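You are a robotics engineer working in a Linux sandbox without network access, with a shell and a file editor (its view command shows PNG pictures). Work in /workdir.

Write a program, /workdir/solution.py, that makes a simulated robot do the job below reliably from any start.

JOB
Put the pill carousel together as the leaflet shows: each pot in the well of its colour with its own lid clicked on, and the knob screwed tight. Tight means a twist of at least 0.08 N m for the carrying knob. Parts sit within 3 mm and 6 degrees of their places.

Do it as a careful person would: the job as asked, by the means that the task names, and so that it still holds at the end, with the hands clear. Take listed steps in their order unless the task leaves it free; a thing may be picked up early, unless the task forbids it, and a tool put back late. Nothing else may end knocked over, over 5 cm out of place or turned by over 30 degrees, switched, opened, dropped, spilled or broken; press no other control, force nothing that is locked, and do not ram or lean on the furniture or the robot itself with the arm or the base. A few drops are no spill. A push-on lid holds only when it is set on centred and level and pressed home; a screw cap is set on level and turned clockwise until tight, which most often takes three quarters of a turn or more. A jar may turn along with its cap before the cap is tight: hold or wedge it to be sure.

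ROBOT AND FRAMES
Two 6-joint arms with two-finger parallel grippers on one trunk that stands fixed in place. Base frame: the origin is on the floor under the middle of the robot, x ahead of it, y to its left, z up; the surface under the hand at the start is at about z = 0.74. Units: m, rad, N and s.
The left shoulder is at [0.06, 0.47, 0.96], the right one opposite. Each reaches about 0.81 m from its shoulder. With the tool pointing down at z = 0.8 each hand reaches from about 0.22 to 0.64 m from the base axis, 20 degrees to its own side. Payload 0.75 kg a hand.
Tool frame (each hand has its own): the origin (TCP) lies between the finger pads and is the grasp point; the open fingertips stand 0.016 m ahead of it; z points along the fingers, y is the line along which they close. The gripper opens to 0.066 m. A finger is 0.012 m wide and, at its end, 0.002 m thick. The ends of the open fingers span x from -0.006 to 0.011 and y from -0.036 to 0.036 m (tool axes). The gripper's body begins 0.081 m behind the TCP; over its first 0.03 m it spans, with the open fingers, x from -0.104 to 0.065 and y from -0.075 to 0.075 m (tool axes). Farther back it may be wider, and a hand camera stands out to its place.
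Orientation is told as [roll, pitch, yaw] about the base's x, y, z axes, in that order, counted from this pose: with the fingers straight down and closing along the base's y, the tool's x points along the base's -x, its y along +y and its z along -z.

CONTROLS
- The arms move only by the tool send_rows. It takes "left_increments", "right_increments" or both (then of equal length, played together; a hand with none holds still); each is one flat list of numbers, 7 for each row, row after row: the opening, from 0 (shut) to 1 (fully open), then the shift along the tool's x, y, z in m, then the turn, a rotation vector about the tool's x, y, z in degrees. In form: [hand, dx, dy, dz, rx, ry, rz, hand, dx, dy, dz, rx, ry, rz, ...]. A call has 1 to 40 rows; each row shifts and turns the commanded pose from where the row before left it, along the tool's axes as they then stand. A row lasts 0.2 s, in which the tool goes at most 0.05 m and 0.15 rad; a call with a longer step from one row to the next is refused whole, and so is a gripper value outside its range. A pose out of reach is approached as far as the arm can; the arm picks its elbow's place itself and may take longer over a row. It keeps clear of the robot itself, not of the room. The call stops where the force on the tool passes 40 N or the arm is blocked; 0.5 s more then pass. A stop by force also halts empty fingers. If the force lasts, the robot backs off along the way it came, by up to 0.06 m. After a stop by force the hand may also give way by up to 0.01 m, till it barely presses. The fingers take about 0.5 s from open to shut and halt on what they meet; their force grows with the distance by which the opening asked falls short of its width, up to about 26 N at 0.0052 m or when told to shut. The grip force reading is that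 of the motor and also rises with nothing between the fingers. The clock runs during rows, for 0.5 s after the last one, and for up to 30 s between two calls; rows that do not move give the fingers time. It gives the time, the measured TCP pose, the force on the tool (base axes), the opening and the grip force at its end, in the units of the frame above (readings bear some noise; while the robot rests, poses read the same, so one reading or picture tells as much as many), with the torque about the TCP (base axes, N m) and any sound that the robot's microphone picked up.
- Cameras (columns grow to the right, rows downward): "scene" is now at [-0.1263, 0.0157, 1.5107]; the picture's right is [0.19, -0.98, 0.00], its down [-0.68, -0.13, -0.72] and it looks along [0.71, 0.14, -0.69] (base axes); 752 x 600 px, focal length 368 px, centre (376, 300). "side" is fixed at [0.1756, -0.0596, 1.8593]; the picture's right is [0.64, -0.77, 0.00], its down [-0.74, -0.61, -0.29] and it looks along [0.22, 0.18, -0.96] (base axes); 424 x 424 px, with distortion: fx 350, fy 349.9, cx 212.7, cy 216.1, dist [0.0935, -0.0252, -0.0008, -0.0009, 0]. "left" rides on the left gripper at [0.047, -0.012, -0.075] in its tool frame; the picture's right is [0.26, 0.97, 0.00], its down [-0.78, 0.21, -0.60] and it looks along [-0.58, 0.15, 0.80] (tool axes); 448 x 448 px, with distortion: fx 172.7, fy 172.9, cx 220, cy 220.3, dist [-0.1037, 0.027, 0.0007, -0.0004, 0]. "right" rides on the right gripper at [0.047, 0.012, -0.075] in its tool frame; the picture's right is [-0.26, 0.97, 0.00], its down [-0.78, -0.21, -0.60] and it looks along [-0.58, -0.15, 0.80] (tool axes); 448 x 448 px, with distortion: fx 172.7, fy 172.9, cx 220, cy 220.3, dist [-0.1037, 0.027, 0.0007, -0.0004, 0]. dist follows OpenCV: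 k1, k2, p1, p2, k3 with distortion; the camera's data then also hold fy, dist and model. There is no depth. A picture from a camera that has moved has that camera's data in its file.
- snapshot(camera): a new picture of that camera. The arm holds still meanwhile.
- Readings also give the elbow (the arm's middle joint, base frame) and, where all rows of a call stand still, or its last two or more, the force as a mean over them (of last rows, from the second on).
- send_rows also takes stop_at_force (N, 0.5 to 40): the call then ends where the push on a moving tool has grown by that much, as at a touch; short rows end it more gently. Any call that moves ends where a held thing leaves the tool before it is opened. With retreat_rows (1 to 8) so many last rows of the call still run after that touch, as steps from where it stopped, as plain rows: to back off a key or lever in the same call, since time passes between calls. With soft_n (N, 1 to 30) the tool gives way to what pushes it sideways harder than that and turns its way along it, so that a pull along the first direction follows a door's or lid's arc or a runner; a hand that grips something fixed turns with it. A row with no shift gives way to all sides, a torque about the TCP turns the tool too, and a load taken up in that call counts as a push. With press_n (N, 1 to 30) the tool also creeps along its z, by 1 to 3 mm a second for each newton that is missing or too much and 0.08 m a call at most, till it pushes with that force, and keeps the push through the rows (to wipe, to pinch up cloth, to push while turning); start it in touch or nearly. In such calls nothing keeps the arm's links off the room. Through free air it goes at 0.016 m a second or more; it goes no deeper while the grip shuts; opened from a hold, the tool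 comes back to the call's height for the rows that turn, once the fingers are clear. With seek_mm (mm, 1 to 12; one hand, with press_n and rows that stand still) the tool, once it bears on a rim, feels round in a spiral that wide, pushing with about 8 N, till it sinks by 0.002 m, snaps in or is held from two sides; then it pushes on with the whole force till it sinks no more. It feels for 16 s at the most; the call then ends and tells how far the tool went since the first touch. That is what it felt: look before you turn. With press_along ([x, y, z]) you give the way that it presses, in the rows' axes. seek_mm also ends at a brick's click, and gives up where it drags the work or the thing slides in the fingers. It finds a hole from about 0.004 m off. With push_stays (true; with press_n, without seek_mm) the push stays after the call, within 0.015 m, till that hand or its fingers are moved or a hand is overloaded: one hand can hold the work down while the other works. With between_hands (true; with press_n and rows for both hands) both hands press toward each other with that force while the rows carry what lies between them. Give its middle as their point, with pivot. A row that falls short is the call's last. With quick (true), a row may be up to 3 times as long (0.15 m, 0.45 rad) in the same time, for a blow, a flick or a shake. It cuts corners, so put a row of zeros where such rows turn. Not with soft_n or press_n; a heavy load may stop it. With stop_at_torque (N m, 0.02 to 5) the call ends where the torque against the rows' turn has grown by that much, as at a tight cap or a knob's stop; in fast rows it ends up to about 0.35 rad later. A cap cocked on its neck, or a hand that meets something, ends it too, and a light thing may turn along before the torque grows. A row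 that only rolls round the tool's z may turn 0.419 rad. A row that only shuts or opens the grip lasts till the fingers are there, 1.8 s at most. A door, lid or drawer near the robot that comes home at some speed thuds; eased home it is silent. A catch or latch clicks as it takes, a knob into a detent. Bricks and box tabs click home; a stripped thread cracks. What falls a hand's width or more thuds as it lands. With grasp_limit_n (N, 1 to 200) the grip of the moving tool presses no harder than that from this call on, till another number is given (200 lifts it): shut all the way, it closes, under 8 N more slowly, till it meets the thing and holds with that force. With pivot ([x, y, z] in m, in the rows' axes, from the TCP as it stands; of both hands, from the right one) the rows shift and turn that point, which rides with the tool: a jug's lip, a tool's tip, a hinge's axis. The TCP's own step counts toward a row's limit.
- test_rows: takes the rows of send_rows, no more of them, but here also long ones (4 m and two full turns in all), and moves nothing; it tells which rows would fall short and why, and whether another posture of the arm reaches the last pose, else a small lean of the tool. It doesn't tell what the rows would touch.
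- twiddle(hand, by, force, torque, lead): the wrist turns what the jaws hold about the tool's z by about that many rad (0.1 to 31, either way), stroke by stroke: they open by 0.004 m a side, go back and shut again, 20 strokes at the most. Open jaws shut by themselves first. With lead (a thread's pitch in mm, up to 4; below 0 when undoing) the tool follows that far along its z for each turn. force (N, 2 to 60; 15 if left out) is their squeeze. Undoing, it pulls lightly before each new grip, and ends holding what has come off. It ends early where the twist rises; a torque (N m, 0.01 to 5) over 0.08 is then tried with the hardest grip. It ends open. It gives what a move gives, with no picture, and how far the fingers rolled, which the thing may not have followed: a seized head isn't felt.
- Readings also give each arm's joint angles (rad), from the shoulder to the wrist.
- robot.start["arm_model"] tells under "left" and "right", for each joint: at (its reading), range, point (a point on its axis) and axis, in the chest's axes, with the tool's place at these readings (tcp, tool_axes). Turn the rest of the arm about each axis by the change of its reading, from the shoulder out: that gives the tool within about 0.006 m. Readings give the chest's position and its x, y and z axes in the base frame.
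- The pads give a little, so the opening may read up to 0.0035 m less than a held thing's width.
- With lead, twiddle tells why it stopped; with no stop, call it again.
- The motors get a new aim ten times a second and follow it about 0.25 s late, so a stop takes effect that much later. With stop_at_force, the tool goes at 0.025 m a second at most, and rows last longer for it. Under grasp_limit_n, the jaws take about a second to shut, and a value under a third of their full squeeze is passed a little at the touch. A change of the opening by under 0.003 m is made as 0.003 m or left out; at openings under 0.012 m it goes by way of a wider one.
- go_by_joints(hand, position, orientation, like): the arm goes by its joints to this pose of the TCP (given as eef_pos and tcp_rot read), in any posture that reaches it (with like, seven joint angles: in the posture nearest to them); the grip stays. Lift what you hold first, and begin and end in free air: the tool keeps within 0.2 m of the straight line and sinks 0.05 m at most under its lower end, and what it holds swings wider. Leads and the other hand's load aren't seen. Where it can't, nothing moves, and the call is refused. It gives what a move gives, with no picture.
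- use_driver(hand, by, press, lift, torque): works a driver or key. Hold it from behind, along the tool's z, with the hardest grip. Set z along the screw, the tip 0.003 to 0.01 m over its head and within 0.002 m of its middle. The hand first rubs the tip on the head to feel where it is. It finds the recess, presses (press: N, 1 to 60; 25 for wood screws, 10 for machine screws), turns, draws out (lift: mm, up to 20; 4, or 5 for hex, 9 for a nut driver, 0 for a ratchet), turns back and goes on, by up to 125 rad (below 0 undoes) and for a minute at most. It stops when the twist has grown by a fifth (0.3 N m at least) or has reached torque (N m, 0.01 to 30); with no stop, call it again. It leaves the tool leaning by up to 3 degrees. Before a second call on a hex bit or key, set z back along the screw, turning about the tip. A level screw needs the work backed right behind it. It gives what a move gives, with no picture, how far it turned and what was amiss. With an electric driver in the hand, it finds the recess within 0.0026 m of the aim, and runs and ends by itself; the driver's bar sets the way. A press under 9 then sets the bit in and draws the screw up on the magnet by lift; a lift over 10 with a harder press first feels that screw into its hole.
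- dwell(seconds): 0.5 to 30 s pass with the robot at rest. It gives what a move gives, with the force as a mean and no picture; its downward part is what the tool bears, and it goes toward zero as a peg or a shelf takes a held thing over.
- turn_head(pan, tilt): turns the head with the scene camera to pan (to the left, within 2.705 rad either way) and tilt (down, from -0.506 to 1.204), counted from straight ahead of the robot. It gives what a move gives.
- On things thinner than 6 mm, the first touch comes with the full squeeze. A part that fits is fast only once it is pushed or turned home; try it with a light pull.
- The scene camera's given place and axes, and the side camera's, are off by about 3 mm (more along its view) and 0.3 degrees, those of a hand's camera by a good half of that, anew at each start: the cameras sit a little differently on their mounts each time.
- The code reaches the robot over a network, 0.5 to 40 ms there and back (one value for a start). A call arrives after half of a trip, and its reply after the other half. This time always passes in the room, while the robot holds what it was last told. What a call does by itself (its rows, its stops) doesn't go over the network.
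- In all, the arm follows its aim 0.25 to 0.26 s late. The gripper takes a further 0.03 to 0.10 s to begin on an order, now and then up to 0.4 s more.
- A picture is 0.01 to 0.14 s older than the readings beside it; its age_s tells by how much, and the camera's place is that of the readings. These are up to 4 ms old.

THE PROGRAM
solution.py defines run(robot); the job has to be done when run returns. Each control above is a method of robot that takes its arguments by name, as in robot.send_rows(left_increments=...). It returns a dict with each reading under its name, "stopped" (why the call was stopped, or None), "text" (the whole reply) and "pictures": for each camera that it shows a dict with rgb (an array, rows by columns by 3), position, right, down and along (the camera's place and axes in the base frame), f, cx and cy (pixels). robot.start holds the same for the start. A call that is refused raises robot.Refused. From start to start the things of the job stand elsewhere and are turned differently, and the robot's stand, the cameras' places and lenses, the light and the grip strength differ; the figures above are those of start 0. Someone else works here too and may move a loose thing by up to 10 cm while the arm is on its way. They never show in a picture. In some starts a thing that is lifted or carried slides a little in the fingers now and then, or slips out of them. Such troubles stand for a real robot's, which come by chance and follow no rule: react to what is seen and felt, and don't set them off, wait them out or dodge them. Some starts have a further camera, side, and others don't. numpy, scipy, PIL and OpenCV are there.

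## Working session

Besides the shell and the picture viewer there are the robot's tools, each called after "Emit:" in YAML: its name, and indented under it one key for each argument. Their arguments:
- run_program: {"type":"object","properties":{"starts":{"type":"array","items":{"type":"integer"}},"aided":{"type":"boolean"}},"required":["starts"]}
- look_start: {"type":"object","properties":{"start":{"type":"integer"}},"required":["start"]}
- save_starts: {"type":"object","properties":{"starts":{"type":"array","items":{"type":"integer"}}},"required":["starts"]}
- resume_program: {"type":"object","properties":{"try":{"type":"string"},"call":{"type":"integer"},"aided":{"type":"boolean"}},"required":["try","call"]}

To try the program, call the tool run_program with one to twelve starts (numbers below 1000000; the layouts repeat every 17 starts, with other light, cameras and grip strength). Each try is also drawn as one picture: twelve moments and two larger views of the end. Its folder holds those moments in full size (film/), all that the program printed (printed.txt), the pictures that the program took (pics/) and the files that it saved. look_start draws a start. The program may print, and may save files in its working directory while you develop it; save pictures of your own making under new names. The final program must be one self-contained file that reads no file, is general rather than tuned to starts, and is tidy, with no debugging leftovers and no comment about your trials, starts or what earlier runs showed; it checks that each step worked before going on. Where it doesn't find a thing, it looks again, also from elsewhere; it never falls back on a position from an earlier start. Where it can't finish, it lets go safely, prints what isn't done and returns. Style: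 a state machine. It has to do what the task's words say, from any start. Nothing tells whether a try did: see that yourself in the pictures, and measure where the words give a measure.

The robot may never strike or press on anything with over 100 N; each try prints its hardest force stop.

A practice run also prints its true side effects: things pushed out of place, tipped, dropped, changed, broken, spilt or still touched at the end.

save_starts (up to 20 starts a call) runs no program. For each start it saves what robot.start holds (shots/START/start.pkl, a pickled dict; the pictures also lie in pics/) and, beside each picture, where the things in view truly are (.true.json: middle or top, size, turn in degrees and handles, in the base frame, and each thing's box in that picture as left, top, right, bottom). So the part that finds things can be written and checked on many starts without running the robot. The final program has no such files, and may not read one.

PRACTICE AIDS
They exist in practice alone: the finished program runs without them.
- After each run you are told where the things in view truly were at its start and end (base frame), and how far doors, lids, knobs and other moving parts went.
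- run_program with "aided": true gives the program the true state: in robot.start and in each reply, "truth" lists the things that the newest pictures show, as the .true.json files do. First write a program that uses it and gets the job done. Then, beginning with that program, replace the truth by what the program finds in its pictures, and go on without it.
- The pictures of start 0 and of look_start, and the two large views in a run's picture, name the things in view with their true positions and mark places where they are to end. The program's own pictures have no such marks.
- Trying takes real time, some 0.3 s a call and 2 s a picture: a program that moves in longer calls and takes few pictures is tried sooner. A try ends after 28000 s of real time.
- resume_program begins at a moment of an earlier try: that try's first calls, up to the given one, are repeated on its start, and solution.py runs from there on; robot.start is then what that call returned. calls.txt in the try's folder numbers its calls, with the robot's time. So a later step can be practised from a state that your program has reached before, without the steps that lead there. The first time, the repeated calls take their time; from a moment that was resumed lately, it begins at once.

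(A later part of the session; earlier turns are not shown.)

```bash
cd /workdir && cat src/d_survey.py src/e_arm.py src/f_calib.py
```

```text
# ---------------------------------------------------------------- finding the parts from the head

CELL = 0.004
GRID = np.stack(np.meshgrid(np.arange(0.16, 0.86, CELL), np.arange(-0.8, 0.8, CELL), [TABLE], indexing="ij"), -1)[:, :, 0]
# Brightness against the table top, as a logarithm: usual value and spread.
BRIGHTNESS = {"foot": (0.5, 0.3), "ring": (-0.45, 0.3), "dish": (0.65, 0.35), "long column": (0.15, 0.6),
              "short column": (0.1, 0.6), "turntable": (0.85, 0.3)}


def cell_of(xy):
    index = np.round((np.asarray(xy)[..., :2] - GRID[0, 0, :2]) / CELL).astype(int)
    return tuple(np.moveaxis(np.clip(index, 0, np.array(GRID.shape[:2]) - 1), -1, 0))


def opened(mask, width):
    """The mask without what is narrower than width."""
    return cv2.morphologyEx(np.uint8(mask), cv2.MORPH_OPEN, np.ones((width, width), np.uint8), borderValue=0)


def table_top(view):
    """Two masks over GRID: the table, and where its bare wood shows."""
    px = view.pixels(GRID)
    wood = (sample(view.share["wood"], px) > 0.5) & view.sees(GRID)
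    wood = cv2.morphologyEx(np.uint8(wood), cv2.MORPH_CLOSE, np.ones((3, 3), np.uint8))
    count, labels, stats, _ = cv2.connectedComponentsWithStats(opened(wood, 5))
    broad = opened(labels == 1 + stats[1:, cv2.CC_STAT_AREA].argmax(), 13) if count > 1 else 0 * wood
    beside = np.flatnonzero(broad[GRID[:, 0, 0] < 0.45].any(0))  # the floor behind it may be wood, too
    if not len(beside):
        raise Setback("the table is not in view")
    broad[:, :beside[0]] = broad[:, beside[-1] + 1:] = 0
    table = cv2.fillConvexPoly(0 * wood, cv2.convexHull(cv2.findNonZero(broad)), 1) > 0
    return table, table & (opened(wood, 3) > 0)


def fixtures(table, bare, tubes):
    """Whatever else stands on the table, as tall posts."""
    covered = cv2.erode(np.uint8(table), np.ones((5, 5), np.uint8)) & ~bare
    for t in tubes:
        covered[length(GRID[..., :2] - (t.x, t.y)) < t.r + 0.01] = 0
    covered = opened(covered | (1 - opened(1 - covered, 7)), 19)
    rim = covered - cv2.erode(covered, np.ones((7, 7), np.uint8))
    return [Tube("", 0.01, 0, TABLE + 0.3, 0, x, y) for x, y, _ in GRID[::3, ::3][rim[::3, ::3] > 0]]


def silhouette(view, spots, r, height, count=24):
    """For upright cylinders at these spots, the pixels round their outlines."""
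    angles = np.linspace(0, 2 * np.pi, count, endpoint=False)
    toward = np.arctan2(*(view.eye - spots).T[1::-1])
    z = height * np.clip(0.5 - 1.5 * np.cos(angles), 0, 1)
    return view.pixels(spots[:, None] + r * heading(toward[:, None] + angles) + z[:, None] * UP)


def likeness(view, name):
    """How much each pixel looks like this part."""
    share = view.share[PARTS[name].paint]
    if name not in BRIGHTNESS:
        return cv2.morphologyEx(share, cv2.MORPH_CLOSE, np.ones((5, 5), np.uint8))
    usual, spread = BRIGHTNESS[name]
    off = np.maximum(abs(view.light - view.table_light - usual) - spread, 0)
    share = share * np.exp(-(off / 0.2) ** 2)
    return np.float32(share + sum(view.share[c] for c in COLOURS) if name == "turntable" else share)


def best_spot(view, name, allowed, claimed):
    """Where the picture looks most like this part standing on the table, and how much."""
    r, height = PARTS[name][1:3]
    height = PLATE if name == "turntable" else height
    like = likeness(view, name) * ~claimed
    spots = GRID[allowed]
    spots = spots[sample(cv2.blur(like, (5, 5)), view.pixels(spots + height / 2 * UP)[:, None])[:, 0] > 0.25]
    if not len(spots):
        return 0.0, None
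    inside = sum(weight * sample(like, silhouette(view, spots, share * r, height)).mean(1)
                 for share, weight in ((0.3, 0.2), (0.65, 0.35), (0.85, 0.45)))
    around = silhouette(view, spots, r + 0.007, height)
    wood = sample(view.share["wood"], around).mean(1)
    score = inside * (1 - sample(like, around).mean(1)) * (wood ** 2 if "column" in name else np.minimum(1, 2 * wood))
    return float(score.max()), spots[score.argmax()]


def turntable_angle(view, spot):
    """The bearing of the first well of a turntable that lies at spot."""
    angles = np.arange(0, 2 * np.pi, 0.04)
    rim = 0.0235 * heading(np.linspace(0, 2 * np.pi, 16, endpoint=False)) + 0.009 * UP
    score = sum(sample(view.share[c], view.pixels(spot + WELL_CIRCLE * heading(angles + i * WELL_STEP)[:, None] + rim)).mean(1)
                for i, c in enumerate(COLOURS))
    return angles[score.argmax()]


def brightness(view, spot):
    return sample(view.light, silhouette(view, spot[None], 0.012, 0.02)).mean()


def find_parts(view, names, allowed, known=()):
    """Poses of those named parts that the picture shows on the table; known tubes are not looked at."""
    claimed, allowed, spots = np.zeros(view.hidden.shape, np.uint8), allowed.copy(), {}

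    def claim(tubes):
        for t in tubes:
            px = silhouette(view, np.array([[t.x, t.y, t.z0]]), 1.05 * t.r + 0.002, t.z1 - t.z0)[0]
            cv2.fillConvexPoly(claimed, cv2.convexHull(np.int32(px.round())), 1)
            allowed[length(GRID[..., :2] - (t.x, t.y)) < t.r + 0.006] = False

    claim(known)
    for widest, narrowest in itertools.pairwise((1, 0.05, 0.015, 0.011, 0)):
        best = {name: best_spot(view, name, allowed, claimed > 0) for name in names if narrowest < PARTS[name].r <= widest}
        while best:
            name = max(best, key=lambda n: best[n][0])
            score, spot = best.pop(name)
            if score < 0.3:
                break
            spots[name] = spot
            claim(moved(shape(name), spot))
            for other, (_, there) in best.items():
                if there is not None and length(there - spot) < PARTS[name].r + PARTS[other].r + 0.04:
                    best[other] = best_spot(view, other, allowed, claimed > 0)
    for pot, lid in ((c + " pot", c + " lid") for c in COLOURS):
        if pot in spots and lid in spots and brightness(view, spots[pot]) > brightness(view, spots[lid]):
            spots[pot], spots[lid] = spots[lid], spots[pot]
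    found = {}
    for name, spot in spots.items():
        T = pose(about_z(turntable_angle(view, spot) if name == "turntable" else 0), spot)
        found[name] = fit(view, T, shape(name), tilt=1e-4, spin=0.05 if name == "turntable" else 1e-4, slide=0.005,
                          rise=1e-5, search=0).T
    return found
# ---------------------------------------------------------------- the arms

SHOULDER = {"left": np.array([0.06, 0.47, 0.96]), "right": np.array([0.06, -0.47, 0.96])}
UPPER_ARM, BEND, FOREARM, HAND = np.hypot(0.3, 0.06), np.arctan2(0.06, 0.3), 0.3, 0.1997
JOINT_RANGE = np.array([(-2.6, 2.6), (-1.7, 1.2), (0.6, 2.9), (-2.0, 2.0), (0.2, 2.1), (-2.9, 2.9)])
STIFFNESS = np.array([150.0, 250.0, 200.0, 40.0, 40.0, 10.0])  # N m / rad
OPEN, TIP, PAD = 0.066, 0.016, 0.003  # the widest gap; the fingertips' z and the pads' x in the tool frame
# The left hand as its own camera sees it: one finger's corners, and four edges of the open fingers.
FINGER = 1e-3 * np.array([(-2, -1, 17), (9, -1, 17), (-2, 3, 17), (9, 3, 17), (-24, 4, -56), (33, -1, -53), (33, 12, -53),
                          (25, 26, -50), (18, 18, -22), (-24, 26, -56), (14, 45, -66), (-12, 45, -66)])
FINGER_EDGES = 1e-3 * np.array([[(-1.1, -32.6, 16.7), (-26.8, -40.3, -35.3)], [(17.5, -45.8, -20.3), (8.3, -35.1, 16.7)],
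                                [(-22.8, 39.8, -35.3), (-2.8, 33.8, 16.7)], [(7.5, 36.3, 16.7), (16.1, 50.5, -20.3)]])
CAMERA = np.array([0.047, -0.0125, -0.0745])


def tool_pose(side, q):
    column = about_z(q[0])
    forearm = column @ about_y(q[1] + q[2])
    R = forearm @ about_z(q[3]) @ about_y(q[4]) @ about_z(q[5])
    elbow = SHOULDER[side] + column @ about_y(q[1] + BEND)[:, 2] * UPPER_ARM
    return pose(R, elbow + forearm[:, 2] * FOREARM + R[:, 2] * HAND)


def joint_angles(side, T):
    """The elbow-up posture for a pose; a stretched arm if it is too far."""
    wrist = T[:3, 3] - T[:3, 2] * HAND - SHOULDER[side]
    far, out = length(wrist), length(wrist[:2])
    upper = np.arctan2(out, wrist[2]) - np.arccos(min(1, (UPPER_ARM ** 2 + far ** 2 - FOREARM ** 2) / (2 * UPPER_ARM * far)))
    fore = np.arctan2(out - UPPER_ARM * np.sin(upper), wrist[2] - UPPER_ARM * np.cos(upper))
    M = (about_z(bearing(wrist)) @ about_y(fore)).T @ T[:3, :3]
    return np.array([bearing(wrist), upper - BEND, fore - upper + BEND, np.arctan2(M[1, 2], M[0, 2]),
                     np.arccos(np.clip(M[2, 2], -1, 1)), np.arctan2(M[2, 1], -M[2, 0])])


def difference(A, B):
    """The shift and the turn that take pose A to pose B."""
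    return np.r_[B[:3, 3] - A[:3, 3], turn_vector(B[:3, :3] @ A[:3, :3].T)]


def jacobian(side, q):
    T = tool_pose(side, q)
    return np.column_stack([difference(T, tool_pose(side, q + step)) for step in 1e-6 * np.eye(6)]) * 1e6


def lag(q, way):
    """How far each joint stays behind its command, by weight and friction, when it turns the given way."""
    lean = (about_y(q[1] + q[2]) @ about_z(q[3]) @ about_y(q[4]))[0, 2]
    lever = 1.5 * UPPER_ARM * np.sin(q[1] + BEND) + FOREARM * np.sin(q[1] + q[2]) + 0.15 * lean
    sag, friction = np.array([[0, -33 * lever, -7, 0, -0.5 - 9 * lean, 0], [2.7, 4 + 16 * lever, 10, 2.5, 5, 3]])
    return 1e-3 * (sag + friction * way)


def eased(count):
    return 0.5 - 0.5 * np.cos(np.pi * np.arange(1, count + 1) / count)


class Arm:
    """One arm. Poses are true ones: the joints' readings with their measured offsets added."""

    def __init__(self, robot, side):
        self.robot, self.side = robot, side
        self.mirror = np.array([1, 1 if side == "left" else -1, 1])
        self.offsets, self.way, self.trim = np.zeros(6), np.zeros(6), np.zeros((3, 6))
        self.snaps = 0
        self.read(robot.start)
        self.opening, self.aim, self.cast = OPEN, self.angles, None
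        self.mount = inverse(self.T) @ View(robot.start["pictures"][side]).T
        self.mount[:3, 3] = CAMERA * self.mirror

    def read(self, reply):
        R = Rotation.from_euler("xyz", reply[self.side + "_tcp_rot"]).as_matrix() @ FINGERS_DOWN
        self.angles = joint_angles(self.side, pose(R, reply[self.side + "_eef_pos"]))
        self.gap, self.force = reply[self.side + "_finger_gap"], np.array(reply[self.side + "_wrist_force"])
        self.twist, self.reply = -reply[self.side + "_moment"][2], reply
        self.snaps += "snap" in reply.get("text", "")

    @property
    def q(self):
        return self.angles + self.offsets

    @property
    def T(self):
        return tool_pose(self.side, self.q)

    def reaches(self, T):
        q = joint_angles(self.side, T) - self.offsets
        return bool(np.all((q > JOINT_RANGE[:, 0]) & (q < JOINT_RANGE[:, 1])))

    def regain(self):
        """Give the arm a known command again, where it stands, after a call that was cut short."""
        self.way = np.zeros(6)
        self.aim = self.angles + lag(self.q, self.way)
        T = tool_pose(self.side, self.aim)
        self.read(self.robot.go_by_joints(
            hand=self.side, position=T[:3, 3].tolist(), like=list(self.reply[self.side + "_joint angles"]),
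            orientation=Rotation.from_matrix(T[:3, :3] @ FINGERS_DOWN).as_euler("xyz").tolist()))

    def play(self, aims, **options):
        """Send joint commands, one to a row; too long a step is cut into several rows."""
        rows, last = [], tool_pose(self.side, self.aim)
        for aim in aims:
            T = tool_pose(self.side, aim)
            step = difference(last, T)
            rolling = np.allclose(aim[:5], self.aim[:5], 0, 1e-9) and np.allclose(last[:3, 2:], T[:3, 2:], 0, 1e-9)
            count = 1 + int(max(length(step[:3]) / 0.048, length(step[3:]) / (0.41 if rolling else 0.145)))
            for goal in [between(last, T, (k + 1) / count) for k in range(count)]:
                step = inverse(last) @ goal
                rows.append([self.opening / OPEN, *step[:3, 3], *np.degrees(turn_vector(step[:3, :3]))])
                last = goal
        self.aim = aims[-1]
        for k in range(0, len(rows), 40):
            self.read(self.robot.send_rows(**{self.side + "_increments": np.ravel(rows[k:k + 40]).tolist()}, **options))
            why = self.reply["stopped"] or "out of reach" in self.reply["text"] and "out of reach"
            if why:
                self.regain()
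                raise Stopped(f"the {self.side} arm: {why}")

    def follow(self, path, push=None, free=True, friction=0.9):
        """Go through these joint angles. A push is a force to put on what the hand meets."""
        aims, aim, last, moving = [], self.aim, self.q, np.full(6, push is not None or not free)
        for q in path:
            turning = abs(q - last) > 0.0012
            self.way, last = np.where(turning, np.sign(q - last), self.way), np.where(turning, q, last)
            moving |= turning
            which = (self.way.astype(int) + 1, np.arange(6))
            aim = np.where(moving, q - self.offsets + lag(q, friction * self.way) + self.trim[which], aim)
            aims.append(aim if push is None else aim + jacobian(self.side, q)[:3].T @ push / STIFFNESS)
        self.play(aims + aims[-1:])
        if free and push is None:
            self.trim[which] = np.clip(self.trim[which] + 0.35 * moving * (path[-1] - self.q), -0.008, 0.008)

    def line(self, A, B, step):
        """Joint angles along a straight way that starts and ends gently."""
        change = difference(A, B)
        count = 1 + int(np.pi / 2 * max(length(change[:3]) / step, length(change[3:]) / (4 * step)))
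        return [joint_angles(self.side, between(A, B, share)) for share in eased(count)]

    def arc(self, A, B):
        """Joint angles along the way on which all joints turn evenly."""
        a, b = joint_angles(self.side, A), joint_angles(self.side, B)
        change = difference(A, B)
        count = 1 + int(np.pi / 2 * max(length(change[:3]) / 0.04, length(change[3:]) / 0.14, abs(b - a).max() / 0.2))
        return [a + share * (b - a) for share in eased(count)]

    def move(self, T, step=0.015, **options):
        self.follow(self.line(self.T, T, step), **options)

    def settle(self, T, within=0.0006):
        """Close in on a pose; the wrist, which is the finest, takes up the last bit sideways."""
        weights, allowed = np.array([1, 1, 0, 0.01, 0.01, 0.03]), np.array([within, within, 0.0012, 0.012, 0.012, 0.02])
        for _ in range(3):
            miss = difference(self.T, T)
            if np.all(abs(miss) < allowed):
                return
            J = jacobian(self.side, self.q)[:, 3:]
            wrist = np.linalg.lstsq(J * weights[:, None], miss * weights, rcond=None)[0]
            enough = np.all(abs(miss - J @ wrist) < 0.9 * allowed)
            self.follow([self.q + np.r_[0, 0, 0, wrist] if enough else joint_angles(self.side, T)], friction=0.7)

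    def press(self, force, rows=3, **options):
        """Push straight down with this force."""
        down = jacobian(self.side, self.angles)[:3] @ np.linalg.solve(jacobian(self.side, self.q), np.r_[-UP, 0, 0, 0])
        along = down @ tool_pose(self.side, self.aim)[:3, :3] / length(down)
        self.read(self.robot.send_rows(**{self.side + "_increments": [self.opening / OPEN, 0, 0, 0, 0, 0, 0] * rows},
                                       press_n=force, press_along=along.tolist(), **options))
        self.regain()

    def roll(self, angle, step, **options):
        """Turn the hand alone about its own axis."""
        shares = np.linspace(0, 1, 2 + int(abs(angle) / step))[1:]
        self.play([self.aim + np.r_[np.zeros(5), share * angle] for share in shares], **options)

    def grip(self, gap):
        self.opening = min(gap, OPEN)
        self.play([self.aim] * 3)

    def look(self):
        """A picture from the hand, with the fingers left out of it."""
        view = View(self.robot.snapshot(camera=self.side)["pictures"][self.side], self.T @ self.mount)
        for sign in (-1, 1):
            corners = apply(inverse(self.mount), (FINGER + (0, self.gap / 2, 0)) * (1, sign, 1))
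            hull = cv2.convexHull(np.float32(corners[:, :2] / np.maximum(corners[:, 2:], 0.004)))[:, 0]
            rim = np.linspace(hull, np.roll(hull, -1, 0), 12, axis=1).reshape(-1, 2).clip(-1.7, 1.7)
            cv2.fillPoly(view.hidden, [np.int32(view.pixels(apply(view.T, np.c_[rim, np.ones(len(rim))])).round())], 1)
        view.hidden[385:] = 1
        view.hidden = cv2.dilate(view.hidden, np.ones((9, 9), np.uint8))
        return view.balance(self.cast)
# ---------------------------------------------------------------- calibration


def place_hand_camera(arm, views):
    """Correct where the camera sits on its hand, from the edges of the open fingers in its pictures."""
    ends = FINGER_EDGES[:, ::arm.mirror[1]] * arm.mirror
    points = np.linspace(ends[:, 0], ends[:, 1], 25, axis=1).reshape(-1, 3)
    tangents = np.repeat(ends[:, 1] - ends[:, 0], 25, 0) * 20
    for reach in (10, 5, 3):
        rows, offsets = [], []
        for view in views:
            view.T = arm.mount
            normals, steps = view.normals(points, tangents), np.arange(-reach - 2, reach + 2.1, 0.5)
            light = sample(view.light, view.pixels(points)[:, None] + steps[:, None] * normals[:, None])
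            offset, merit = peaks(steps[4:-4], np.exp(light[:, 6:-2]) - np.exp(light[:, 2:-6]),
                                  (light[:, 8:] - light[:, :-8]) * np.exp(-0.3 * (steps[4:-4] / reach) ** 2))
            rows.append(-view.gradients(points, normals)[merit > 0.15])
            offsets.append(offset[merit > 0.15])
        rows, offsets = np.vstack(rows), np.concatenate(offsets)
        shift = least_squares(lambda d: np.r_[rows @ d - offsets, 100 * d], np.zeros(3), loss="cauchy", f_scale=reach / 4).x
        arm.mount = shifted(arm.mount, shift)


def calibrate(head, shots, at):
    """Make all pictures agree on where the parts lie, by the arms' joint offsets and the head camera's place.

    Each shot is an arm, its joint readings and its picture. Returns the number of parts that each arm has seen."""
    names, given = list(at), head.T
    views, part = [head] + [view for _, _, view in shots], {"left": slice(0, 6), "right": slice(6, 12)}
    leeway = np.r_[np.full(12, 0.04), np.full(3, 0.008), np.full(3, 0.006), np.full(2 * len(names), 0.05)]
    start = x = np.r_[np.zeros(18), np.ravel([at[name][:2, 3] for name in names])]

    def cameras(x):
        return np.array([pose(turn(x[12:15]) @ given[:3, :3], given[:3, 3] + x[15:18])]
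                        + [tool_pose(arm.side, angles + x[part[arm.side]]) @ arm.mount for arm, angles, _ in shots])

    def spots(x):
        return np.c_[x[18:].reshape(-1, 2), np.full(len(names), TABLE)]

    def misses(x):
        T = cameras(x)[camera]
        local = np.einsum("nji,nj->ni", T[:, :3, :3], spots(x)[thing] - T[:, :3, 3])
        return np.r_[2 * np.arcsinh(np.einsum("nij,nj->ni", weight, local - seen).ravel() / 2), (x - start) / leeway]

    for search in (40, 12, 0):
        sightings = []
        for (i, (view, T)), (j, name) in itertools.product(enumerate(zip(views, cameras(x))), enumerate(names)):
            view.T = T
            if not view.sees(at[name][None, :3, 3])[0]:
                continue
            found = fit(view, at[name], shape(name), tilt=1e-4, spin=0.1, slide=0.03, rise=0.03, search=search if i else 0)
            if found.quality > 0.6:
                ray = found.T[:3, 3] - view.eye
                spread = (np.linalg.inv(found.information[3:, 3:] + 100 * np.eye(3)) + 0.02 ** 2 * np.outer(ray, ray)
                          + (0.0003 ** 2 + (0.001 * length(ray)) ** 2) * np.eye(3))
                sightings.append((i, j, ray @ T[:3, :3], np.linalg.inv(np.linalg.cholesky(spread)) @ T[:3, :3]))
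        if len(sightings) < 10:
            raise Setback("too few parts were seen to measure the arms by")
        camera, thing, seen, weight = map(np.array, zip(*sightings))
        x = least_squares(misses, x, x_scale=leeway, max_nfev=40).x
        for name, spot in zip(names, spots(x)):
            at[name] = pose(at[name][:3, :3], spot)
    head.T = cameras(x)[0]
    for arm, _, _ in shots:
        arm.offsets = x[part[arm.side]]
    return abs(misses(x)[:3 * len(camera)]).reshape(-1, 3).max(1), camera
```

```bash
cd /workdir && cat src/g_room.py src/h_bench.py src/dev.py exp/short.py exp/full.py
```

```text
# ---------------------------------------------------------------- room for the hand

PLATFORM = Tube("", 10, 0, 0.835, 0, -9.82, 0)  # the robot's own stand


def block(x, y, z, step=0.012):
    """Points that fill a box."""
    return np.array(list(itertools.product(*(np.linspace(a, b, 2 + int((b - a) / step)) for a, b in (x, y, z)))))


def finger_points():
    """One finger, from its pad outward."""
    back = np.linspace(0, 0.072, 13)
    near, far = np.interp(back, (0, 0.072), (0.01, 0.033)), np.interp(back, (0, 0.072), (-0.003, -0.024))
    thick = np.interp(back, (0, 0.045, 0.072), (0.0025, 0.022, 0.03))
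    return np.vstack([np.c_[x, y, TIP - back] for x in (near, (near + far) / 2, far) for y in (0 * thick, thick)])


BODY = np.vstack([block((-0.025, 0.025), (-0.076, 0.076), (-0.09, -0.07), 0.011),
                  block((-0.11, -0.035), (-0.03, 0.03), (-0.13, -0.085), 0.016),
                  block((0.04, 0.066), (-0.024, 0.024), (-0.09, -0.068)),
                  block((-0.035, 0.035), (-0.035, 0.035), (-0.23, -0.1), 0.024)])
FINGER_POINTS = finger_points()
FOREARM_POINTS = block((0.035, 0.035), (-0.03, 0.03), (-0.24, 0), 0.03)


def hand_points(gap):
    finger = FINGER_POINTS + (0, gap / 2, 0)
    return np.vstack([finger, finger * (1, -1, 1), BODY])


def arm_points(side, q, hand):
    """Where the points of the hand and the forearm's underside are at these joint angles."""
    T = tool_pose(side, q)
    forearm = pose(about_z(q[0]) @ about_y(q[1] + q[2]), apply(T, (0, 0, -HAND)))
    return np.vstack([apply(T, hand), apply(forearm, FOREARM_POINTS)])


def posts(tubes):
    return np.array([(t.x, t.y, t.r, t.z1) for t in tubes])


def clearance(points, obstacles):
    """The least distance from these points to the posts, which reach down to the floor."""
    points = points[points[:, 2] < obstacles[:, 3].max() + 0.04]
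    low, high = points.min(0, initial=9) - 0.04, points.max(0, initial=-9) + 0.04
    x, y, r, top = obstacles[(obstacles[:, 3] > low[2])
                             & np.all((obstacles[:, :2] + obstacles[:, 2:3] > low[:2])
                                      & (obstacles[:, :2] - obstacles[:, 2:3] < high[:2]), 1)].T
    beside = np.hypot(points[:, :1] - x, points[:, 1:2] - y) - r
    return float(np.maximum(beside, points[:, 2:] - top).min(initial=0.04))


def hold(part, spot, yaw, lean):
    """The tool's pose when it holds a part whose base is at spot."""
    R = aimed(yaw, lean)
    height = part.grip_z + 0.006 * np.sin(lean) + 0.002 * np.cos(lean)
    return pose(R, spot + height * UP - R @ (0 if part == PARTS["knob"] else PAD, 0, TIP - 0.002))


def around(side, out, inward, z, lean=0.0, twist=0.0):
    """A tool pose told from a shoulder: how far out, and how far round toward the other arm."""
    sign = 1 if side == "right" else -1
    return pose(aimed(sign * (inward + twist), lean), SHOULDER[side] * (1, 1, 0) + out * heading(sign * inward) + z * UP)


def raised(arm, T, z):
    """T lifted to the height z, and drawn in toward the shoulder if the arm needs that."""
    T = shifted(T, max(0, z - T[2, 3]) * UP)
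    while joint_angles(arm.side, T)[2] - arm.offsets[2] < JOINT_RANGE[2, 0]:
        T = shifted(T, -0.004 * heading(bearing(T[:3, 3] - SHOULDER[arm.side])))
    return T
# ---------------------------------------------------------------- what is on the table, and the ways to reach it

LEANS = np.arange(0, 0.95, 0.1)
TWISTS = np.arange(-1.5, 1.55, 0.15)
Stance = namedtuple("Stance", "cost arm yaw lean")


def best(stances):
    return min(filter(None, stances), key=lambda s: s.cost, default=None)


def wide(part):
    """The gap with which the fingers come down round a part."""
    return min(OPEN, 2 * part.grip_r + 0.018)


def narrow(part):
    """The gap with which they leave it among its neighbours."""
    return min(OPEN, 2 * part.grip_r + 0.005)


class Layout:
    """The loose parts' poses, the parts fitted so far, and planning among them."""

    def __init__(self, arms):
        self.arms = arms
        self.at, self.fitted, self.fixtures, self.table = {}, ["foot"], [], None

    @property
    def centre(self):
        return self.at["foot"][:3, 3]

    def carousel(self):
        return [t for name in self.fitted for t in moved(shape(name), seat(name))]

    def tubes(self, but=()):
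        return [t for name, T in self.at.items() if name not in but
                for t in placed(self.carousel() if name == "foot" else shape(name), T)]

    def obstacles(self, but=()):
        return posts(self.tubes(but) + self.fixtures + [PLATFORM])

    def stance(self, arm, part, spot, lean, obstacles, yaw=None, gap=None):
        """The best way for an arm to hold a part at spot with this lean, if there is one."""
        ahead, hand, found = bearing(spot - SHOULDER[arm.side]), hand_points(gap or wide(part)), None
        for twist in sorted(TWISTS, key=abs) if yaw is None else [wrapped(yaw - ahead)]:
            cost = 0.5 * twist ** 2 + 2 * (lean - 0.2) ** 2
            if found and found.cost < cost:
                break
            T = hold(part, spot, ahead + twist, lean)
            if not arm.reaches(T):
                continue
            q = joint_angles(arm.side, T)
            points = arm_points(arm.side, q, hand)
            room = min(clearance(points, obstacles), points[2 * len(FINGER_POINTS):, 2].min() - TABLE)
            if room > 0.0015:
                cost += (0.004 / room) ** 2 + (0.15 / q[4]) ** 2 + (0.4 / (q[2] - BEND)) ** 4
                found = best([found, Stance(cost, arm, ahead + twist, lean)])
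        return found

    def to_pick(self, arm, name, lean):
        return self.stance(arm, PARTS[name], self.at[name][:3, 3], lean, self.obstacles(but=[name]))

    def at_well(self, arm, part, offset, lean, angle=0.0):
        """The stance at a place on the turntable, facing the spindle, were it turned on by angle."""
        T = swung(self.at["foot"], self.centre, angle)
        others = [t for t in placed(self.carousel(), T) if length((t.x, t.y) - apply(T, offset)[:2]) > 0.001]
        obstacles = posts(others + self.tubes(but=["foot"]) + self.fixtures + [PLATFORM])
        spot = apply(T, offset)
        stance = self.stance(arm, part, spot, lean, obstacles, bearing(self.centre - spot), narrow(part))
        if stance and arm.reaches(hold(part, spot + 0.045 * UP, stance.yaw, lean)):
            return stance

    def facing(self, arm, name):
        """By how much the turntable has to turn to have this part's well toward the arm."""
        return wrapped(bearing(SHOULDER[arm.side] - self.centre) - bearing(self.at["foot"][:3, :3] @ seat(name)))

    def to_fit(self, arm, name, lean):
        """The stance for fitting a part, if need be after the turntable is turned."""
        if name not in STACK:
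            return self.at_well(arm, PARTS[name], seat(name), lean, self.facing(arm, name))
        if name != "knob" or lean == 0:
            return self.stance(arm, PARTS[name], self.centre + (SPINDLE_TIP + 0.015) * UP, lean, self.obstacles(but=[name]))

    def wanted_turn(self, arm, name, lean):
        """By how much the turntable must turn before this pot or lid can be fitted."""
        now, ideal = self.at_well(arm, PARTS[name], seat(name), lean), self.to_fit(arm, name, lean)
        if now and now.cost < ideal.cost + 0.4:
            return 0.0
        ahead = self.facing(arm, name) + 0.3  # leaves room to turn on to the next well in the same grip
        then = self.at_well(arm, PARTS[name], seat(name), lean, ahead)
        return wrapped(ahead if then and then.cost < ideal.cost + 0.3 else ahead - 0.3)

    def to_swing(self, arm, part, offset, lean, angle):
        """The stance from which an arm can take what stands at a well through this angle."""
        stances = list(itertools.takewhile(bool, (self.at_well(arm, part, offset, lean, k * angle) for k in (0, 1, 0.5))))
        return stances[0]._replace(cost=sum(s.cost for s in stances)) if len(stances) == 3 else None

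    def to_dial(self, angle):
        """The way to turn the turntable by angle or by most of it: the stance, what is gripped, where, and how far."""
        for share in np.arange(1, 0.1, -0.15):
            ways = {}
            for colour, arm, lean in itertools.product(COLOURS, self.arms, LEANS):
                top = next((name for name in (colour + " lid", colour + " pot") if name in self.fitted), None)
                part, offset = PARTS[top] if top else GRIPS["well"], seat(top or colour + " pot")
                stance = self.to_swing(arm, part, offset, lean, share * angle)
                if stance and stance.cost < 9:
                    ways[stance.cost] = stance, part, offset, share * angle
            if ways:
                return ways[min(ways)]
        raise Setback("no hand can turn the turntable")

    def to_drag(self, spot):
        obstacles = self.obstacles(but=["foot"])
        return best(self.stance(arm, GRIPS["spindle"], spot, lean, obstacles)
                    and self.stance(arm, GRIPS["spindle"], self.centre, lean, obstacles)
                    for arm, lean in itertools.product(self.arms, LEANS))

    def direct(self, name):
        """The best stance for picking a part up so that it can be fitted in the same grip."""
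        ways = []
        for arm, lean in itertools.product(self.arms, LEANS):
            pick = self.to_pick(arm, name, lean)
            put = pick and self.to_fit(arm, name, lean)
            ways.append(put and pick._replace(cost=pick.cost + put.cost))
        return best(ways)

    def handy(self, name, spot, site):
        """Whether a part at spot can still be picked up with the pots and lids on a carousel that stands at site."""
        later = [other for other in self.at if list(PARTS).index(other) > list(PARTS).index(name)]
        built = STACK[:STACK.index(name)] if name in STACK else STACK[:3]
        tubes = [t for under in built for t in moved(shape(under), site + seat(under))]
        if name not in STACK[:3]:
            tubes.append(Tube("", 0.093, 0, TABLE + seat("red lid")[2] + PARTS["red lid"].height, 0, *site[:2]))
        obstacles = posts(tubes + self.tubes(but=self.at.keys() - later) + self.fixtures + [PLATFORM])
        stances = (self.stance(arm, PARTS[name], spot, lean, obstacles) for lean in LEANS for arm in self.arms)
        return any(stance and stance.cost < 3 for stance in stances)

    def to_park(self, arm, name, lean, site=None):
        """A free spot on the table where this arm can set a part down, and the stance there.

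        From there the part can be fitted at once, or later when the foot has been brought to site."""
        part, was = PARTS[name], self.at.pop(name, None)
        obstacles = self.obstacles()
        track = [Tube("", 0.11, 0, 0, 0, x, y) for x, y, _ in np.linspace(self.centre, self.centre if site is None else site, 6)]
        taken = np.vstack([obstacles, posts(track)])
        margin = int((part.r + 0.025) / CELL)
        inside = cv2.erode(np.uint8(self.table), np.ones((2 * margin + 1,) * 2, np.uint8), borderValue=0) > 0
        spots = GRID[::3, ::3][inside[::3, ::3]]
        room = (length(spots[:, None, :2] - taken[:, :2]) - taken[:, 2]).min(1) - part.r
        out = length((spots - SHOULDER[arm.side])[:, :2])
        cost = (0.012 / np.maximum(room, 1e-3)) ** 2 + 3 * length(spots - self.centre) + 10 * np.maximum(out - 0.58, 0)
        found = None
        for k in [k for k in np.argsort(cost) if room[k] > 0.012 and out[k] < 0.75][:400]:
            self.at[name], stance = pose(p=spots[k]), self.stance(arm, part, spots[k], lean, obstacles)
            if stance and stance.cost < 3 and (self.direct(name) if site is None else self.handy(name, spots[k], site)):
                found = spots[k], stance
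                break
        self.at.pop(name, None)
        if was is not None:
            self.at[name] = was
        return found

    def to_shift(self, name, site=None):
        """The stance for picking a part up in order to park it."""
        picks = filter(None, (self.to_pick(arm, name, lean) for arm in self.arms for lean in LEANS))
        return next((s for s in sorted(picks, key=lambda s: s.cost) if self.to_park(s.arm, name, s.lean, site)), None)

    def foot_place(self):
        """Where the foot should stand so that both arms can work at it, and the parts that are in its way."""
        spots = np.vstack([self.centre, GRID[::2, ::2][self.table[::2, ::2]]])
        left, right = (length((spots - SHOULDER[side])[:, :2]) for side in SHOULDER)
        fixed = posts(self.fixtures + [PLATFORM])
        room = (length(spots[:, None, :2] - fixed[:, :2]) - fixed[:, 2]).min(1)
        fine = (left < 0.57) & (right < 0.72) & (room > 0.14) & (spots[:, 0] > GRID[self.table][:, 0].min() + 0.11)
        if not fine.any():
            raise Setback("there is no place for the foot that both arms reach")
        spots, ways = spots[fine], spots[fine] - self.centre
        cost = 4 * length(ways) + 0.3 * (length(ways) > 0) + 20 * np.maximum(right[fine] - 0.68, 0)
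        cost += 40 * np.maximum(left[fine] - 0.56, 0) * (length(ways) > 0)
        blocks = {}
        for name in self.at.keys() - {"foot"}:
            p, r = self.at[name][:3, 3], PARTS[name].r
            along = np.clip(ways @ (p - self.centre) / (length(ways) ** 2 + 1e-12), 0, 1)
            blocks[name] = (along > 0) & (length(self.centre + along[:, None] * ways - p) < PARTS["foot"].r + r + 0.008)
            if name not in ("ring", "turntable") and "turntable" not in self.fitted:
                blocks[name] |= length(spots - p) < PARTS["turntable"].r + r + 0.008
            cost += blocks[name] * (3 if name == "turntable" else 1)
        k = cost.argmin()
        return spots[k], [name for name in PARTS if name in blocks and blocks[name][k]]
# ---- DEV ONLY
import pickle, time, traceback
np.set_printoptions(suppress=True, linewidth=220, precision=2)
LOG = []
_out = open("dev.txt", "w")
def say(*a):
    print("[%.1f]" % _now[0], *a, file=_out, flush=True)
_now = [0.0]; CAP = 1300; _t0 = time.time()
def note(tag, **k): LOG.append((tag, k))
class Tap:
    def __init__(s, robot):
        s._r = robot; s.start = robot.start; s.Refused = robot.Refused; s.truth = {}
        LOG.append(("start", dict(reply=robot.start))); s._take(robot.start)
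    def _take(s, r):
        if "t" in r: _now[0] = r["t"]
        tr = r.get("truth") or []
        for t in (tr.get("things", []) if isinstance(tr, dict) else tr): s.truth[t["name"]] = t
    def __getattr__(s, name):
        f = getattr(s._r, name)
        def call(**k):
            if _now[0] > CAP or len(LOG) > 2500 or time.time() - _t0 > 4200: raise RuntimeError("dev cap")
            r = f(**k); LOG.append((name, dict(args=k, reply=r))); s._take(r)
            extra = [l for l in r["text"].split("\n") if l and not l.startswith(("t:", "left_", "right_", "chest", "head pan", "left joints", "right joints"))]
            if name != "snapshot" and (extra or r.get("stopped")): say("   >>", name, r.get("stopped"), extra)
            return r
        return call
_tap = [None]
def truth_of(name):
    n = {"foot": "carousel foot", "ring": "glide ring", "turntable": "carousel turntable", "dish": "dose dish"}.get(name, name.replace(" pot", " pill pot").replace(" lid", " pot lid"))
    t = _tap[0].truth.get(n)
    return "T%s/%s/%s" % (t["centre"], t["tilt"], t["yaw"]) if t else ""
def dev_run(robot, body):
    tap = _tap[0] = Tap(robot)
    try: body(tap)
    except Exception:
        say(traceback.format_exc()); print(traceback.format_exc()[-600:])
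    finally:
        pickle.dump(LOG, open("log.pkl", "wb"))
def dump_state(b, tag):
    import copy
    d = {k: v for k, v in b.__dict__.items() if k not in ("robot", "arms", "hand")}
    d["arms"] = [{k: v for k, v in a.__dict__.items() if k not in ("robot", "reply")} for a in b.arms]
    d["fixtures"] = [tuple(t) for t in d["fixtures"]]
    d["hand"] = b.arms.index(b.hand) if getattr(b, "hand", None) else None
    n = len([1 for t, k in LOG if "args" in k]) + _base[0]
    pickle.dump(d, open(f"state_{n:04d}.pkl", "wb")); say("STATE", n, tag)
_base = [0]
def load_state(b, path):
    d = pickle.load(open(path, "rb")); _base[0] = int(path[-8:-4])
    for a, s in zip(b.arms, d.pop("arms")): a.__dict__.update(s)
    h = d.pop("hand"); b.hand = None if h is None else b.arms[h]
    b.__dict__.update(d); b.fixtures = [Tube(*t) for t in b.fixtures]
SKIP = [n for n in PARTS if n not in STACK]
def run(robot): dev_run(robot, lambda r: Job(r).run())
SKIP = []
def run(robot): dev_run(robot, lambda r: Job(r).run())
```

```bash
cd /workdir && cat src/i_hands.py
```

```text
# ---------------------------------------------------------------- what a hand can do

PARK = (0.24, -0.5, 1.03)
SURVEY_POSES = ((0.54, 0.35, 0.92, 0.45, 0), (0.44, 0.5, 0.92, 0.1, 0.8), (0.42, 0.7, 0.92, 0, -0.7),
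                (0.56, 0.85, 0.93, 0.35, -0.4), (0.52, 1.05, 0.93, 0, 0.3))
SEARCH_POSES = ((0.56, 0.2, 0.95, 0.4), (0.6, 0.55, 0.95, 0.45), (0.6, 0.85, 0.95, 0.45), (0.42, 0.95, 0.95, 0.1),
                (0.32, 0.45, 0.95, 0.1), (0.32, -0.2, 0.95, 0.1))


class Bench(Layout):
    """One hand works at a time, while the other is parked."""

    def __init__(self, robot):
        super().__init__([Arm(robot, side) for side in SHOULDER])
        self.robot, self.hand = robot, None
        self.held, self.in_hand = None, None
        self.head_error, self.mirages = np.eye(4), []

    # -- getting about

    def cross(self, arm, goal):
        """Up, across as low as is safe, and down."""
        obstacles, points, start = self.obstacles(), hand_points(max(arm.gap, arm.opening)), arm.T
        if self.held and arm is self.hand:
            rim = PARTS[self.held].r * heading(np.arange(0, 2 * np.pi, 0.008 / PARTS[self.held].r))
            points = np.vstack([points, apply(self.in_hand, np.vstack([rim, rim * 0.7, rim * 0.35]))])
        for z in np.arange(min(start[2, 3], goal[2, 3]), 1.1, 0.01):
            A, B = raised(arm, start, z), raised(arm, goal, z)
            a, b = joint_angles(arm.side, A), joint_angles(arm.side, B)
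            way = (arm_points(arm.side, q, points) for q in np.linspace(a, b, 3 + int(abs(b - a).max() / 0.03)))
            if all(p[:, 2].min() > TABLE + 0.025 and clearance(p, obstacles) > 0.014 for p in way):
                break
        arm.follow(arm.line(start, A, 0.025) + arm.arc(A, B) + arm.line(B, goal, 0.025))

    def park(self, arm):
        T = around(arm.side, *PARK)
        if length(arm.T[:3, 3] - T[:3, 3]) > 0.05:
            self.cross(arm, T)

    def travel(self, arm, goal):
        for other in self.arms:
            if other is not arm:
                self.park(other)
        self.hand = arm
        self.cross(arm, goal)

    # -- looking

    def head_view(self, pan=0.0, tilt=0.9):
        self.robot.turn_head(pan=pan, tilt=tilt)
        view = View(self.robot.snapshot(camera="scene")["pictures"]["scene"])
        view.T = self.head_error @ view.T
        return view.balance()

    def missing(self):
        return [name for name in PARTS if name not in self.at and name not in self.fitted[1:] and name != self.held]

    def search(self, view, within=np.inf):
        """Add the missing parts that a picture shows."""
        allowed = self.table & view.sees(GRID) & (length(GRID - view.eye) < within)
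        for spot in self.mirages:
            allowed &= length(GRID - spot) > 0.015
        self.at.update(find_parts(view, self.missing(), allowed, self.tubes()))

    def survey(self):
        """Find the carousel and all loose parts anew, from the head."""
        for arm in self.arms:
            self.park(arm)
        view = self.head_view()
        if len(self.fitted) > 1:
            found = fit(view, self.at["foot"], self.carousel(), tilt=1e-4, spin=0.1, slide=0.02, rise=1e-5, search=50)
            say("carousel from the head", found.quality, difference(self.at["foot"], found.T) * 1e3)
            self.at = {"foot": found.T if found.quality > 0.45 else self.at["foot"]}
        else:
            self.at = {}
        if self.table is None:
            table, bare = table_top(view)
            self.table, self.at = table, find_parts(view, list(PARTS), table)
            self.fixtures = fixtures(table, bare, self.tubes())
        self.search(view)
        for pan, tilt in ((0.3, 1.0), (-0.3, 0.8)):
            if self.missing():
                self.search(self.head_view(pan, tilt))
        return view

    def search_by_hand(self):
        """Look over the table with the hands' cameras for what the head cannot see."""
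        for arm, where in itertools.product(self.arms, SEARCH_POSES):
            if self.missing():
                self.travel(arm, around(arm.side, *where))
                self.search(arm.look(), within=0.35)

    def measure_arms(self, head):
        shots, given = [], head.T
        for arm in self.arms:
            for where in SURVEY_POSES:
                self.travel(arm, around(arm.side, *where))
                shots.append((arm, arm.angles, arm.look()))
            views = [view for owner, _, view in shots if owner is arm]
            arm.cast = np.median([view.cast for view in views], 0)
            place_hand_camera(arm, views)
        calibrate(head, shots, self.at)
        self.head_error = head.T @ inverse(given) @ self.head_error

    def bodies(self, but):
        """Everything else that may hide a part, as poses with tubes."""
        near = [(T, self.carousel() if name == "foot" else shape(name)) for name, T in self.at.items()
                if name != but and length(T[:3, 3] - self.hand.T[:3, 3]) < 0.25]
        return near + ([(self.hand.T @ self.in_hand, shape(self.held))] if self.held not in (None, but) else [])

    def locate(self, view, name, search=24):
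        """Correct a part's place from a hand's picture."""
        tubes = self.carousel() if name == "foot" else shape(name)
        spin = 0.1 if any(t.x for t in tubes) else 1e-4
        found = fit(view, self.at[name], tubes, self.bodies(name), tilt=0.003, spin=spin, slide=0.02, rise=0.002, search=search)
        note("locate", name=name, guess=self.at[name], T=found.T, tubes=[tuple(t) for t in tubes], cam=view.T, others=[(T, [tuple(t) for t in ts]) for T, ts in self.bodies(name)], side=self.hand.side, gap=self.hand.gap)
        say("locate", name, "q %.2f" % found.quality, difference(self.at[name], found.T) * 1e3, "z %.4f" % found.T[2, 3])
        if found.quality < 0.45:
            self.mirages = self.mirages[-2:] + [self.at[name][:3, 3]] * (name != "foot")
            raise Setback(f"the {name} is not where it was")
        self.at[name] = pose(about_z(bearing(found.T[:2, 0])), found.T[:3, 3])

    def check_hold(self, view, first=False):
        """Measure how the held part sits in the fingers; later on, whether it has slid."""
        arm, tubes = self.hand, shape(self.held)
        T = arm.T @ self.in_hand
        kept = fit(view, T, tubes, tilt=1e-4, spin=0.05, slide=0.004 if first else 1e-5, rise=0.001 if first else 1e-5, search=8 * first)
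        slid = fit(view, T, tubes, tilt=0.1, spin=0.05, slide=0.005, rise=0.005, search=14)
        note("hold", name=self.held, guess=T, T=kept.T, cam=view.T, tool=arm.T, side=arm.side, gap=arm.gap, first=first)
        say("in hand", self.held, "q %.2f" % kept.quality, difference(self.in_hand, inverse(arm.T) @ kept.T)[:3] * 1e3, "slid q %.2f" % slid.quality, difference(self.in_hand, inverse(arm.T) @ slid.T) * 1e3, truth_of(self.held))
        if slid.quality > max(0.5, kept.quality + 0.25):
            say("!! SLID")
            self.in_hand = inverse(arm.T) @ slid.T
        elif first and kept.quality > 0.45:
            self.in_hand = inverse(arm.T) @ kept.T

    # -- taking and leaving

    def grips(self, part):
        return -0.005 < self.hand.gap - 2 * part.grip_r < 0.003

    def close_on(self, stance, name, part, offset=(0, 0, 0), gap=None):
        """Grip a loose part, or a part of the carousel at an offset from the foot."""
        arm, rise = stance.arm, part.height - part.grip_z
        T = hold(part, apply(self.at[name], offset), stance.yaw, stance.lean)
        arm.opening = gap or wide(part)
        self.travel(arm, raised(arm, T, T[2, 3] + rise + 0.028))
        self.locate(arm.look(), name)
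        T, planned = hold(part, apply(self.at[name], offset), stance.yaw, stance.lean), T
        if length(T[:3, 3] - planned[:3, 3]) > 0.012:
            raise Moved(f"the {name} has moved")
        above = raised(arm, T, T[2, 3] + rise + 0.004)
        if arm.opening < 2 * part.grip_r + 0.014:
            arm.move(above)
            arm.settle(above, 0.0015)
            arm.move(T, 0.012)
        else:
            arm.follow(arm.line(arm.T, above, 0.015) + arm.line(above, T, 0.012))
        arm.settle(T, 0.0015)
        say("grasp miss", difference(arm.T, T) * 1e3)
        arm.grip(0)
        if not self.grips(part):
            raise Setback(f"the fingers did not close on the {name}")

    def pick(self, stance, name):
        arm = stance.arm
        self.close_on(stance, name, PARTS[name])
        self.held, self.in_hand, self.lean = name, inverse(arm.T) @ self.at.pop(name), stance.lean
        self.in_hand[1, 3] = 0
        arm.move(raised(arm, arm.T, arm.T[2, 3] + 0.02))
        self.check_hold(arm.look(), first=True)

    def tool_for(self, spot, yaw):
        """The tool's pose that has the held part upright with its base at spot."""
        T = pose(p=spot) @ inverse(self.in_hand)
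        return swung(T, spot, yaw - bearing(T[:2, 1]) + np.pi / 2)

    def base(self):
        """Where the held part's base is."""
        return (self.hand.T @ self.in_hand)[:3, 3]

    def let_go(self, gap, rise):
        self.hand.grip(gap)
        self.held = None
        self.hand.move(raised(self.hand, self.hand.T, self.hand.T[2, 3] + rise), 0.02)

    def set_down(self, spot, yaw):
        arm, name, T = self.hand, self.held, self.tool_for(spot, yaw)
        self.travel(arm, raised(arm, T, T[2, 3] + 0.02))
        self.check_hold(arm.look())
        arm.move(self.tool_for(spot - 0.001 * UP, yaw), 0.012, free=False)
        self.at[name] = pose(about_z(bearing((arm.T @ self.in_hand)[:2, 0])), np.r_[self.base()[:2], TABLE])
        self.let_go(wide(PARTS[name]), PARTS[name].height + 0.02)

    # -- the carousel

    def drag_foot(self, stance, spot):
        """The foot is too heavy to lift: pull it along by its spindle."""
        arm, way = stance.arm, spot - self.centre
        self.close_on(stance, "foot", GRIPS["spindle"], gap=0.04)
        yaw = stance.yaw + bearing(spot - SHOULDER[arm.side]) - bearing(self.centre - SHOULDER[arm.side])
        arm.move(hold(GRIPS["spindle"], spot, yaw, stance.lean), 0.008, push=5 * UP + 3 * way / length(way))
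        arm.regain()
        self.at["foot"] = pose(self.at["foot"][:3, :3], np.r_[apply(arm.T, (PAD, 0, TIP))[:2], TABLE])
        self.let_go(0.04, SPINDLE_TIP - GRIPS["spindle"].grip_z + 0.02)
        self.locate(arm.look(), "foot")

    def swing(self, angle):
        """Take the turntable round by what the hand grips on it."""
        arm, shares = self.hand, eased(2 + int(abs(angle) / 0.09))
        arm.follow([joint_angles(arm.side, swung(arm.T, self.centre, share * angle)) for share in shares], free=False)
        self.at["foot"] = swung(self.at["foot"], self.centre, angle)

    def dial(self, stance, part, offset, angle):
        self.close_on(stance, "foot", part, offset, narrow(part) + 0.002)
        self.swing(angle)
        self.let_go(narrow(part), 0.045)
        self.locate(stance.arm.look(), "foot")

    def put_in(self, spot, yaw, clear, depth):
        """From a little above spot go down past it by depth; if the held part bears there, feel for the way in."""
        arm = self.hand
        arm.move(self.tool_for(spot + clear * UP, yaw), 0.012)
        arm.settle(self.tool_for(spot + clear * UP, yaw), 0.0007)
        say("hover", (self.base() - spot) @ about_z(yaw) * 1e3)
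        arm.move(self.tool_for(spot - depth * UP, yaw), 0.005, free=False)
        say("down", (self.base() - spot) @ about_z(yaw) * 1e3, arm.force)
        if spot[2] - self.base()[2] < 0.004:
            arm.press(3, seek_mm=5)
            say("sought", (self.base() - spot) @ about_z(yaw) * 1e3, truth_of(self.held), truth_of("foot"))
        if spot[2] - self.base()[2] < 0.004:
            raise Setback(f"the {self.held} did not go in")

    def thread_on(self):
        """Put the held part's hole over the spindle's tip."""
        arm = self.hand
        yaw = self.to_fit(arm, self.held, self.lean).yaw
        self.travel(arm, self.tool_for(self.centre + (SPINDLE_TIP + 0.015) * UP, yaw))
        view = arm.look()
        self.check_hold(view)
        if self.held != "turntable":
            self.locate(view, "foot")
        self.put_in(self.centre + SPINDLE_TIP * UP, yaw, 0.0035, 0.0095)

    def slide_down(self):
        """Lower a threaded-on part as far as the spindle leaves room for the hand."""
        arm, name, obstacles = self.hand, self.held, posts(placed(self.carousel(), self.at["foot"]))
        T, left = arm.T, self.base()[2] - self.centre[2] - seat(name)[2]
        while left > 0.001 and arm.reaches(shifted(T, -0.002 * UP)) and clearance(apply(T, BODY), obstacles) > 0.004:
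            T, left = shifted(T, -0.002 * UP), left - 0.002
        arm.move(T, 0.012, free=False)
        say("released above seat", self.base()[2] - self.centre[2] - seat(name)[2], difference(arm.T, T) * 1e3, arm.force)
        if name == "turntable":
            self.at["foot"] = pose(about_z(bearing((arm.T @ self.in_hand)[:2, 0])), self.centre)

    def set_in_well(self):
        """Put the held pot into its well, or the held lid over its pot's rim."""
        arm, name = self.hand, self.held
        spot = apply(self.at["foot"], seat(name))
        self.travel(arm, self.tool_for(spot + 0.042 * UP, bearing(self.centre - spot)))
        view = arm.look()
        self.check_hold(view)
        self.locate(view, "foot")
        spot = apply(self.at["foot"], seat(name))
        self.put_in(spot + 0.008 * UP, bearing(self.centre - spot), 0.0035, 0.009)

    def press_lid(self):
        arm, before = self.hand, self.hand.snaps
        for force in (14, 20, 27):
            arm.press(force, rows=4)
            say("pressed", force, arm.snaps - before, (self.base() - apply(self.at["foot"], seat(self.held))) * 1e3)
            if arm.snaps > before:
                return
        raise Setback(f"the {self.held} did not click on")

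    def screw_knob(self):
        arm = self.hand
        for stroke in range(6):
            while arm.angles[5] < 2.3:
                try:
                    arm.roll(0.5, 0.1, stop_at_torque=0.15)
                except Stopped as why:
                    say("STOP", why)
                    for k in range(4):
                        arm.roll(0.03, 0.015)
                        arm.play([arm.aim] * 3)
                        say("more", "%.3f lag %.4f" % (arm.angles[5], arm.aim[5] - arm.angles[5]), arm.twist, (self.base() - self.centre) * 1e3, truth_of("foot"))
                    arm.look()
                    return
                say("roll", "%.2f lag %.4f" % (arm.angles[5], arm.aim[5] - arm.angles[5]), arm.twist, (self.base() - self.centre) * 1e3)
            arm.grip(2 * PARTS["knob"].r + 0.012)
            arm.roll(-2.5 - arm.angles[5], 0.4)
            arm.grip(0)
            say("regrip", arm.gap)
```

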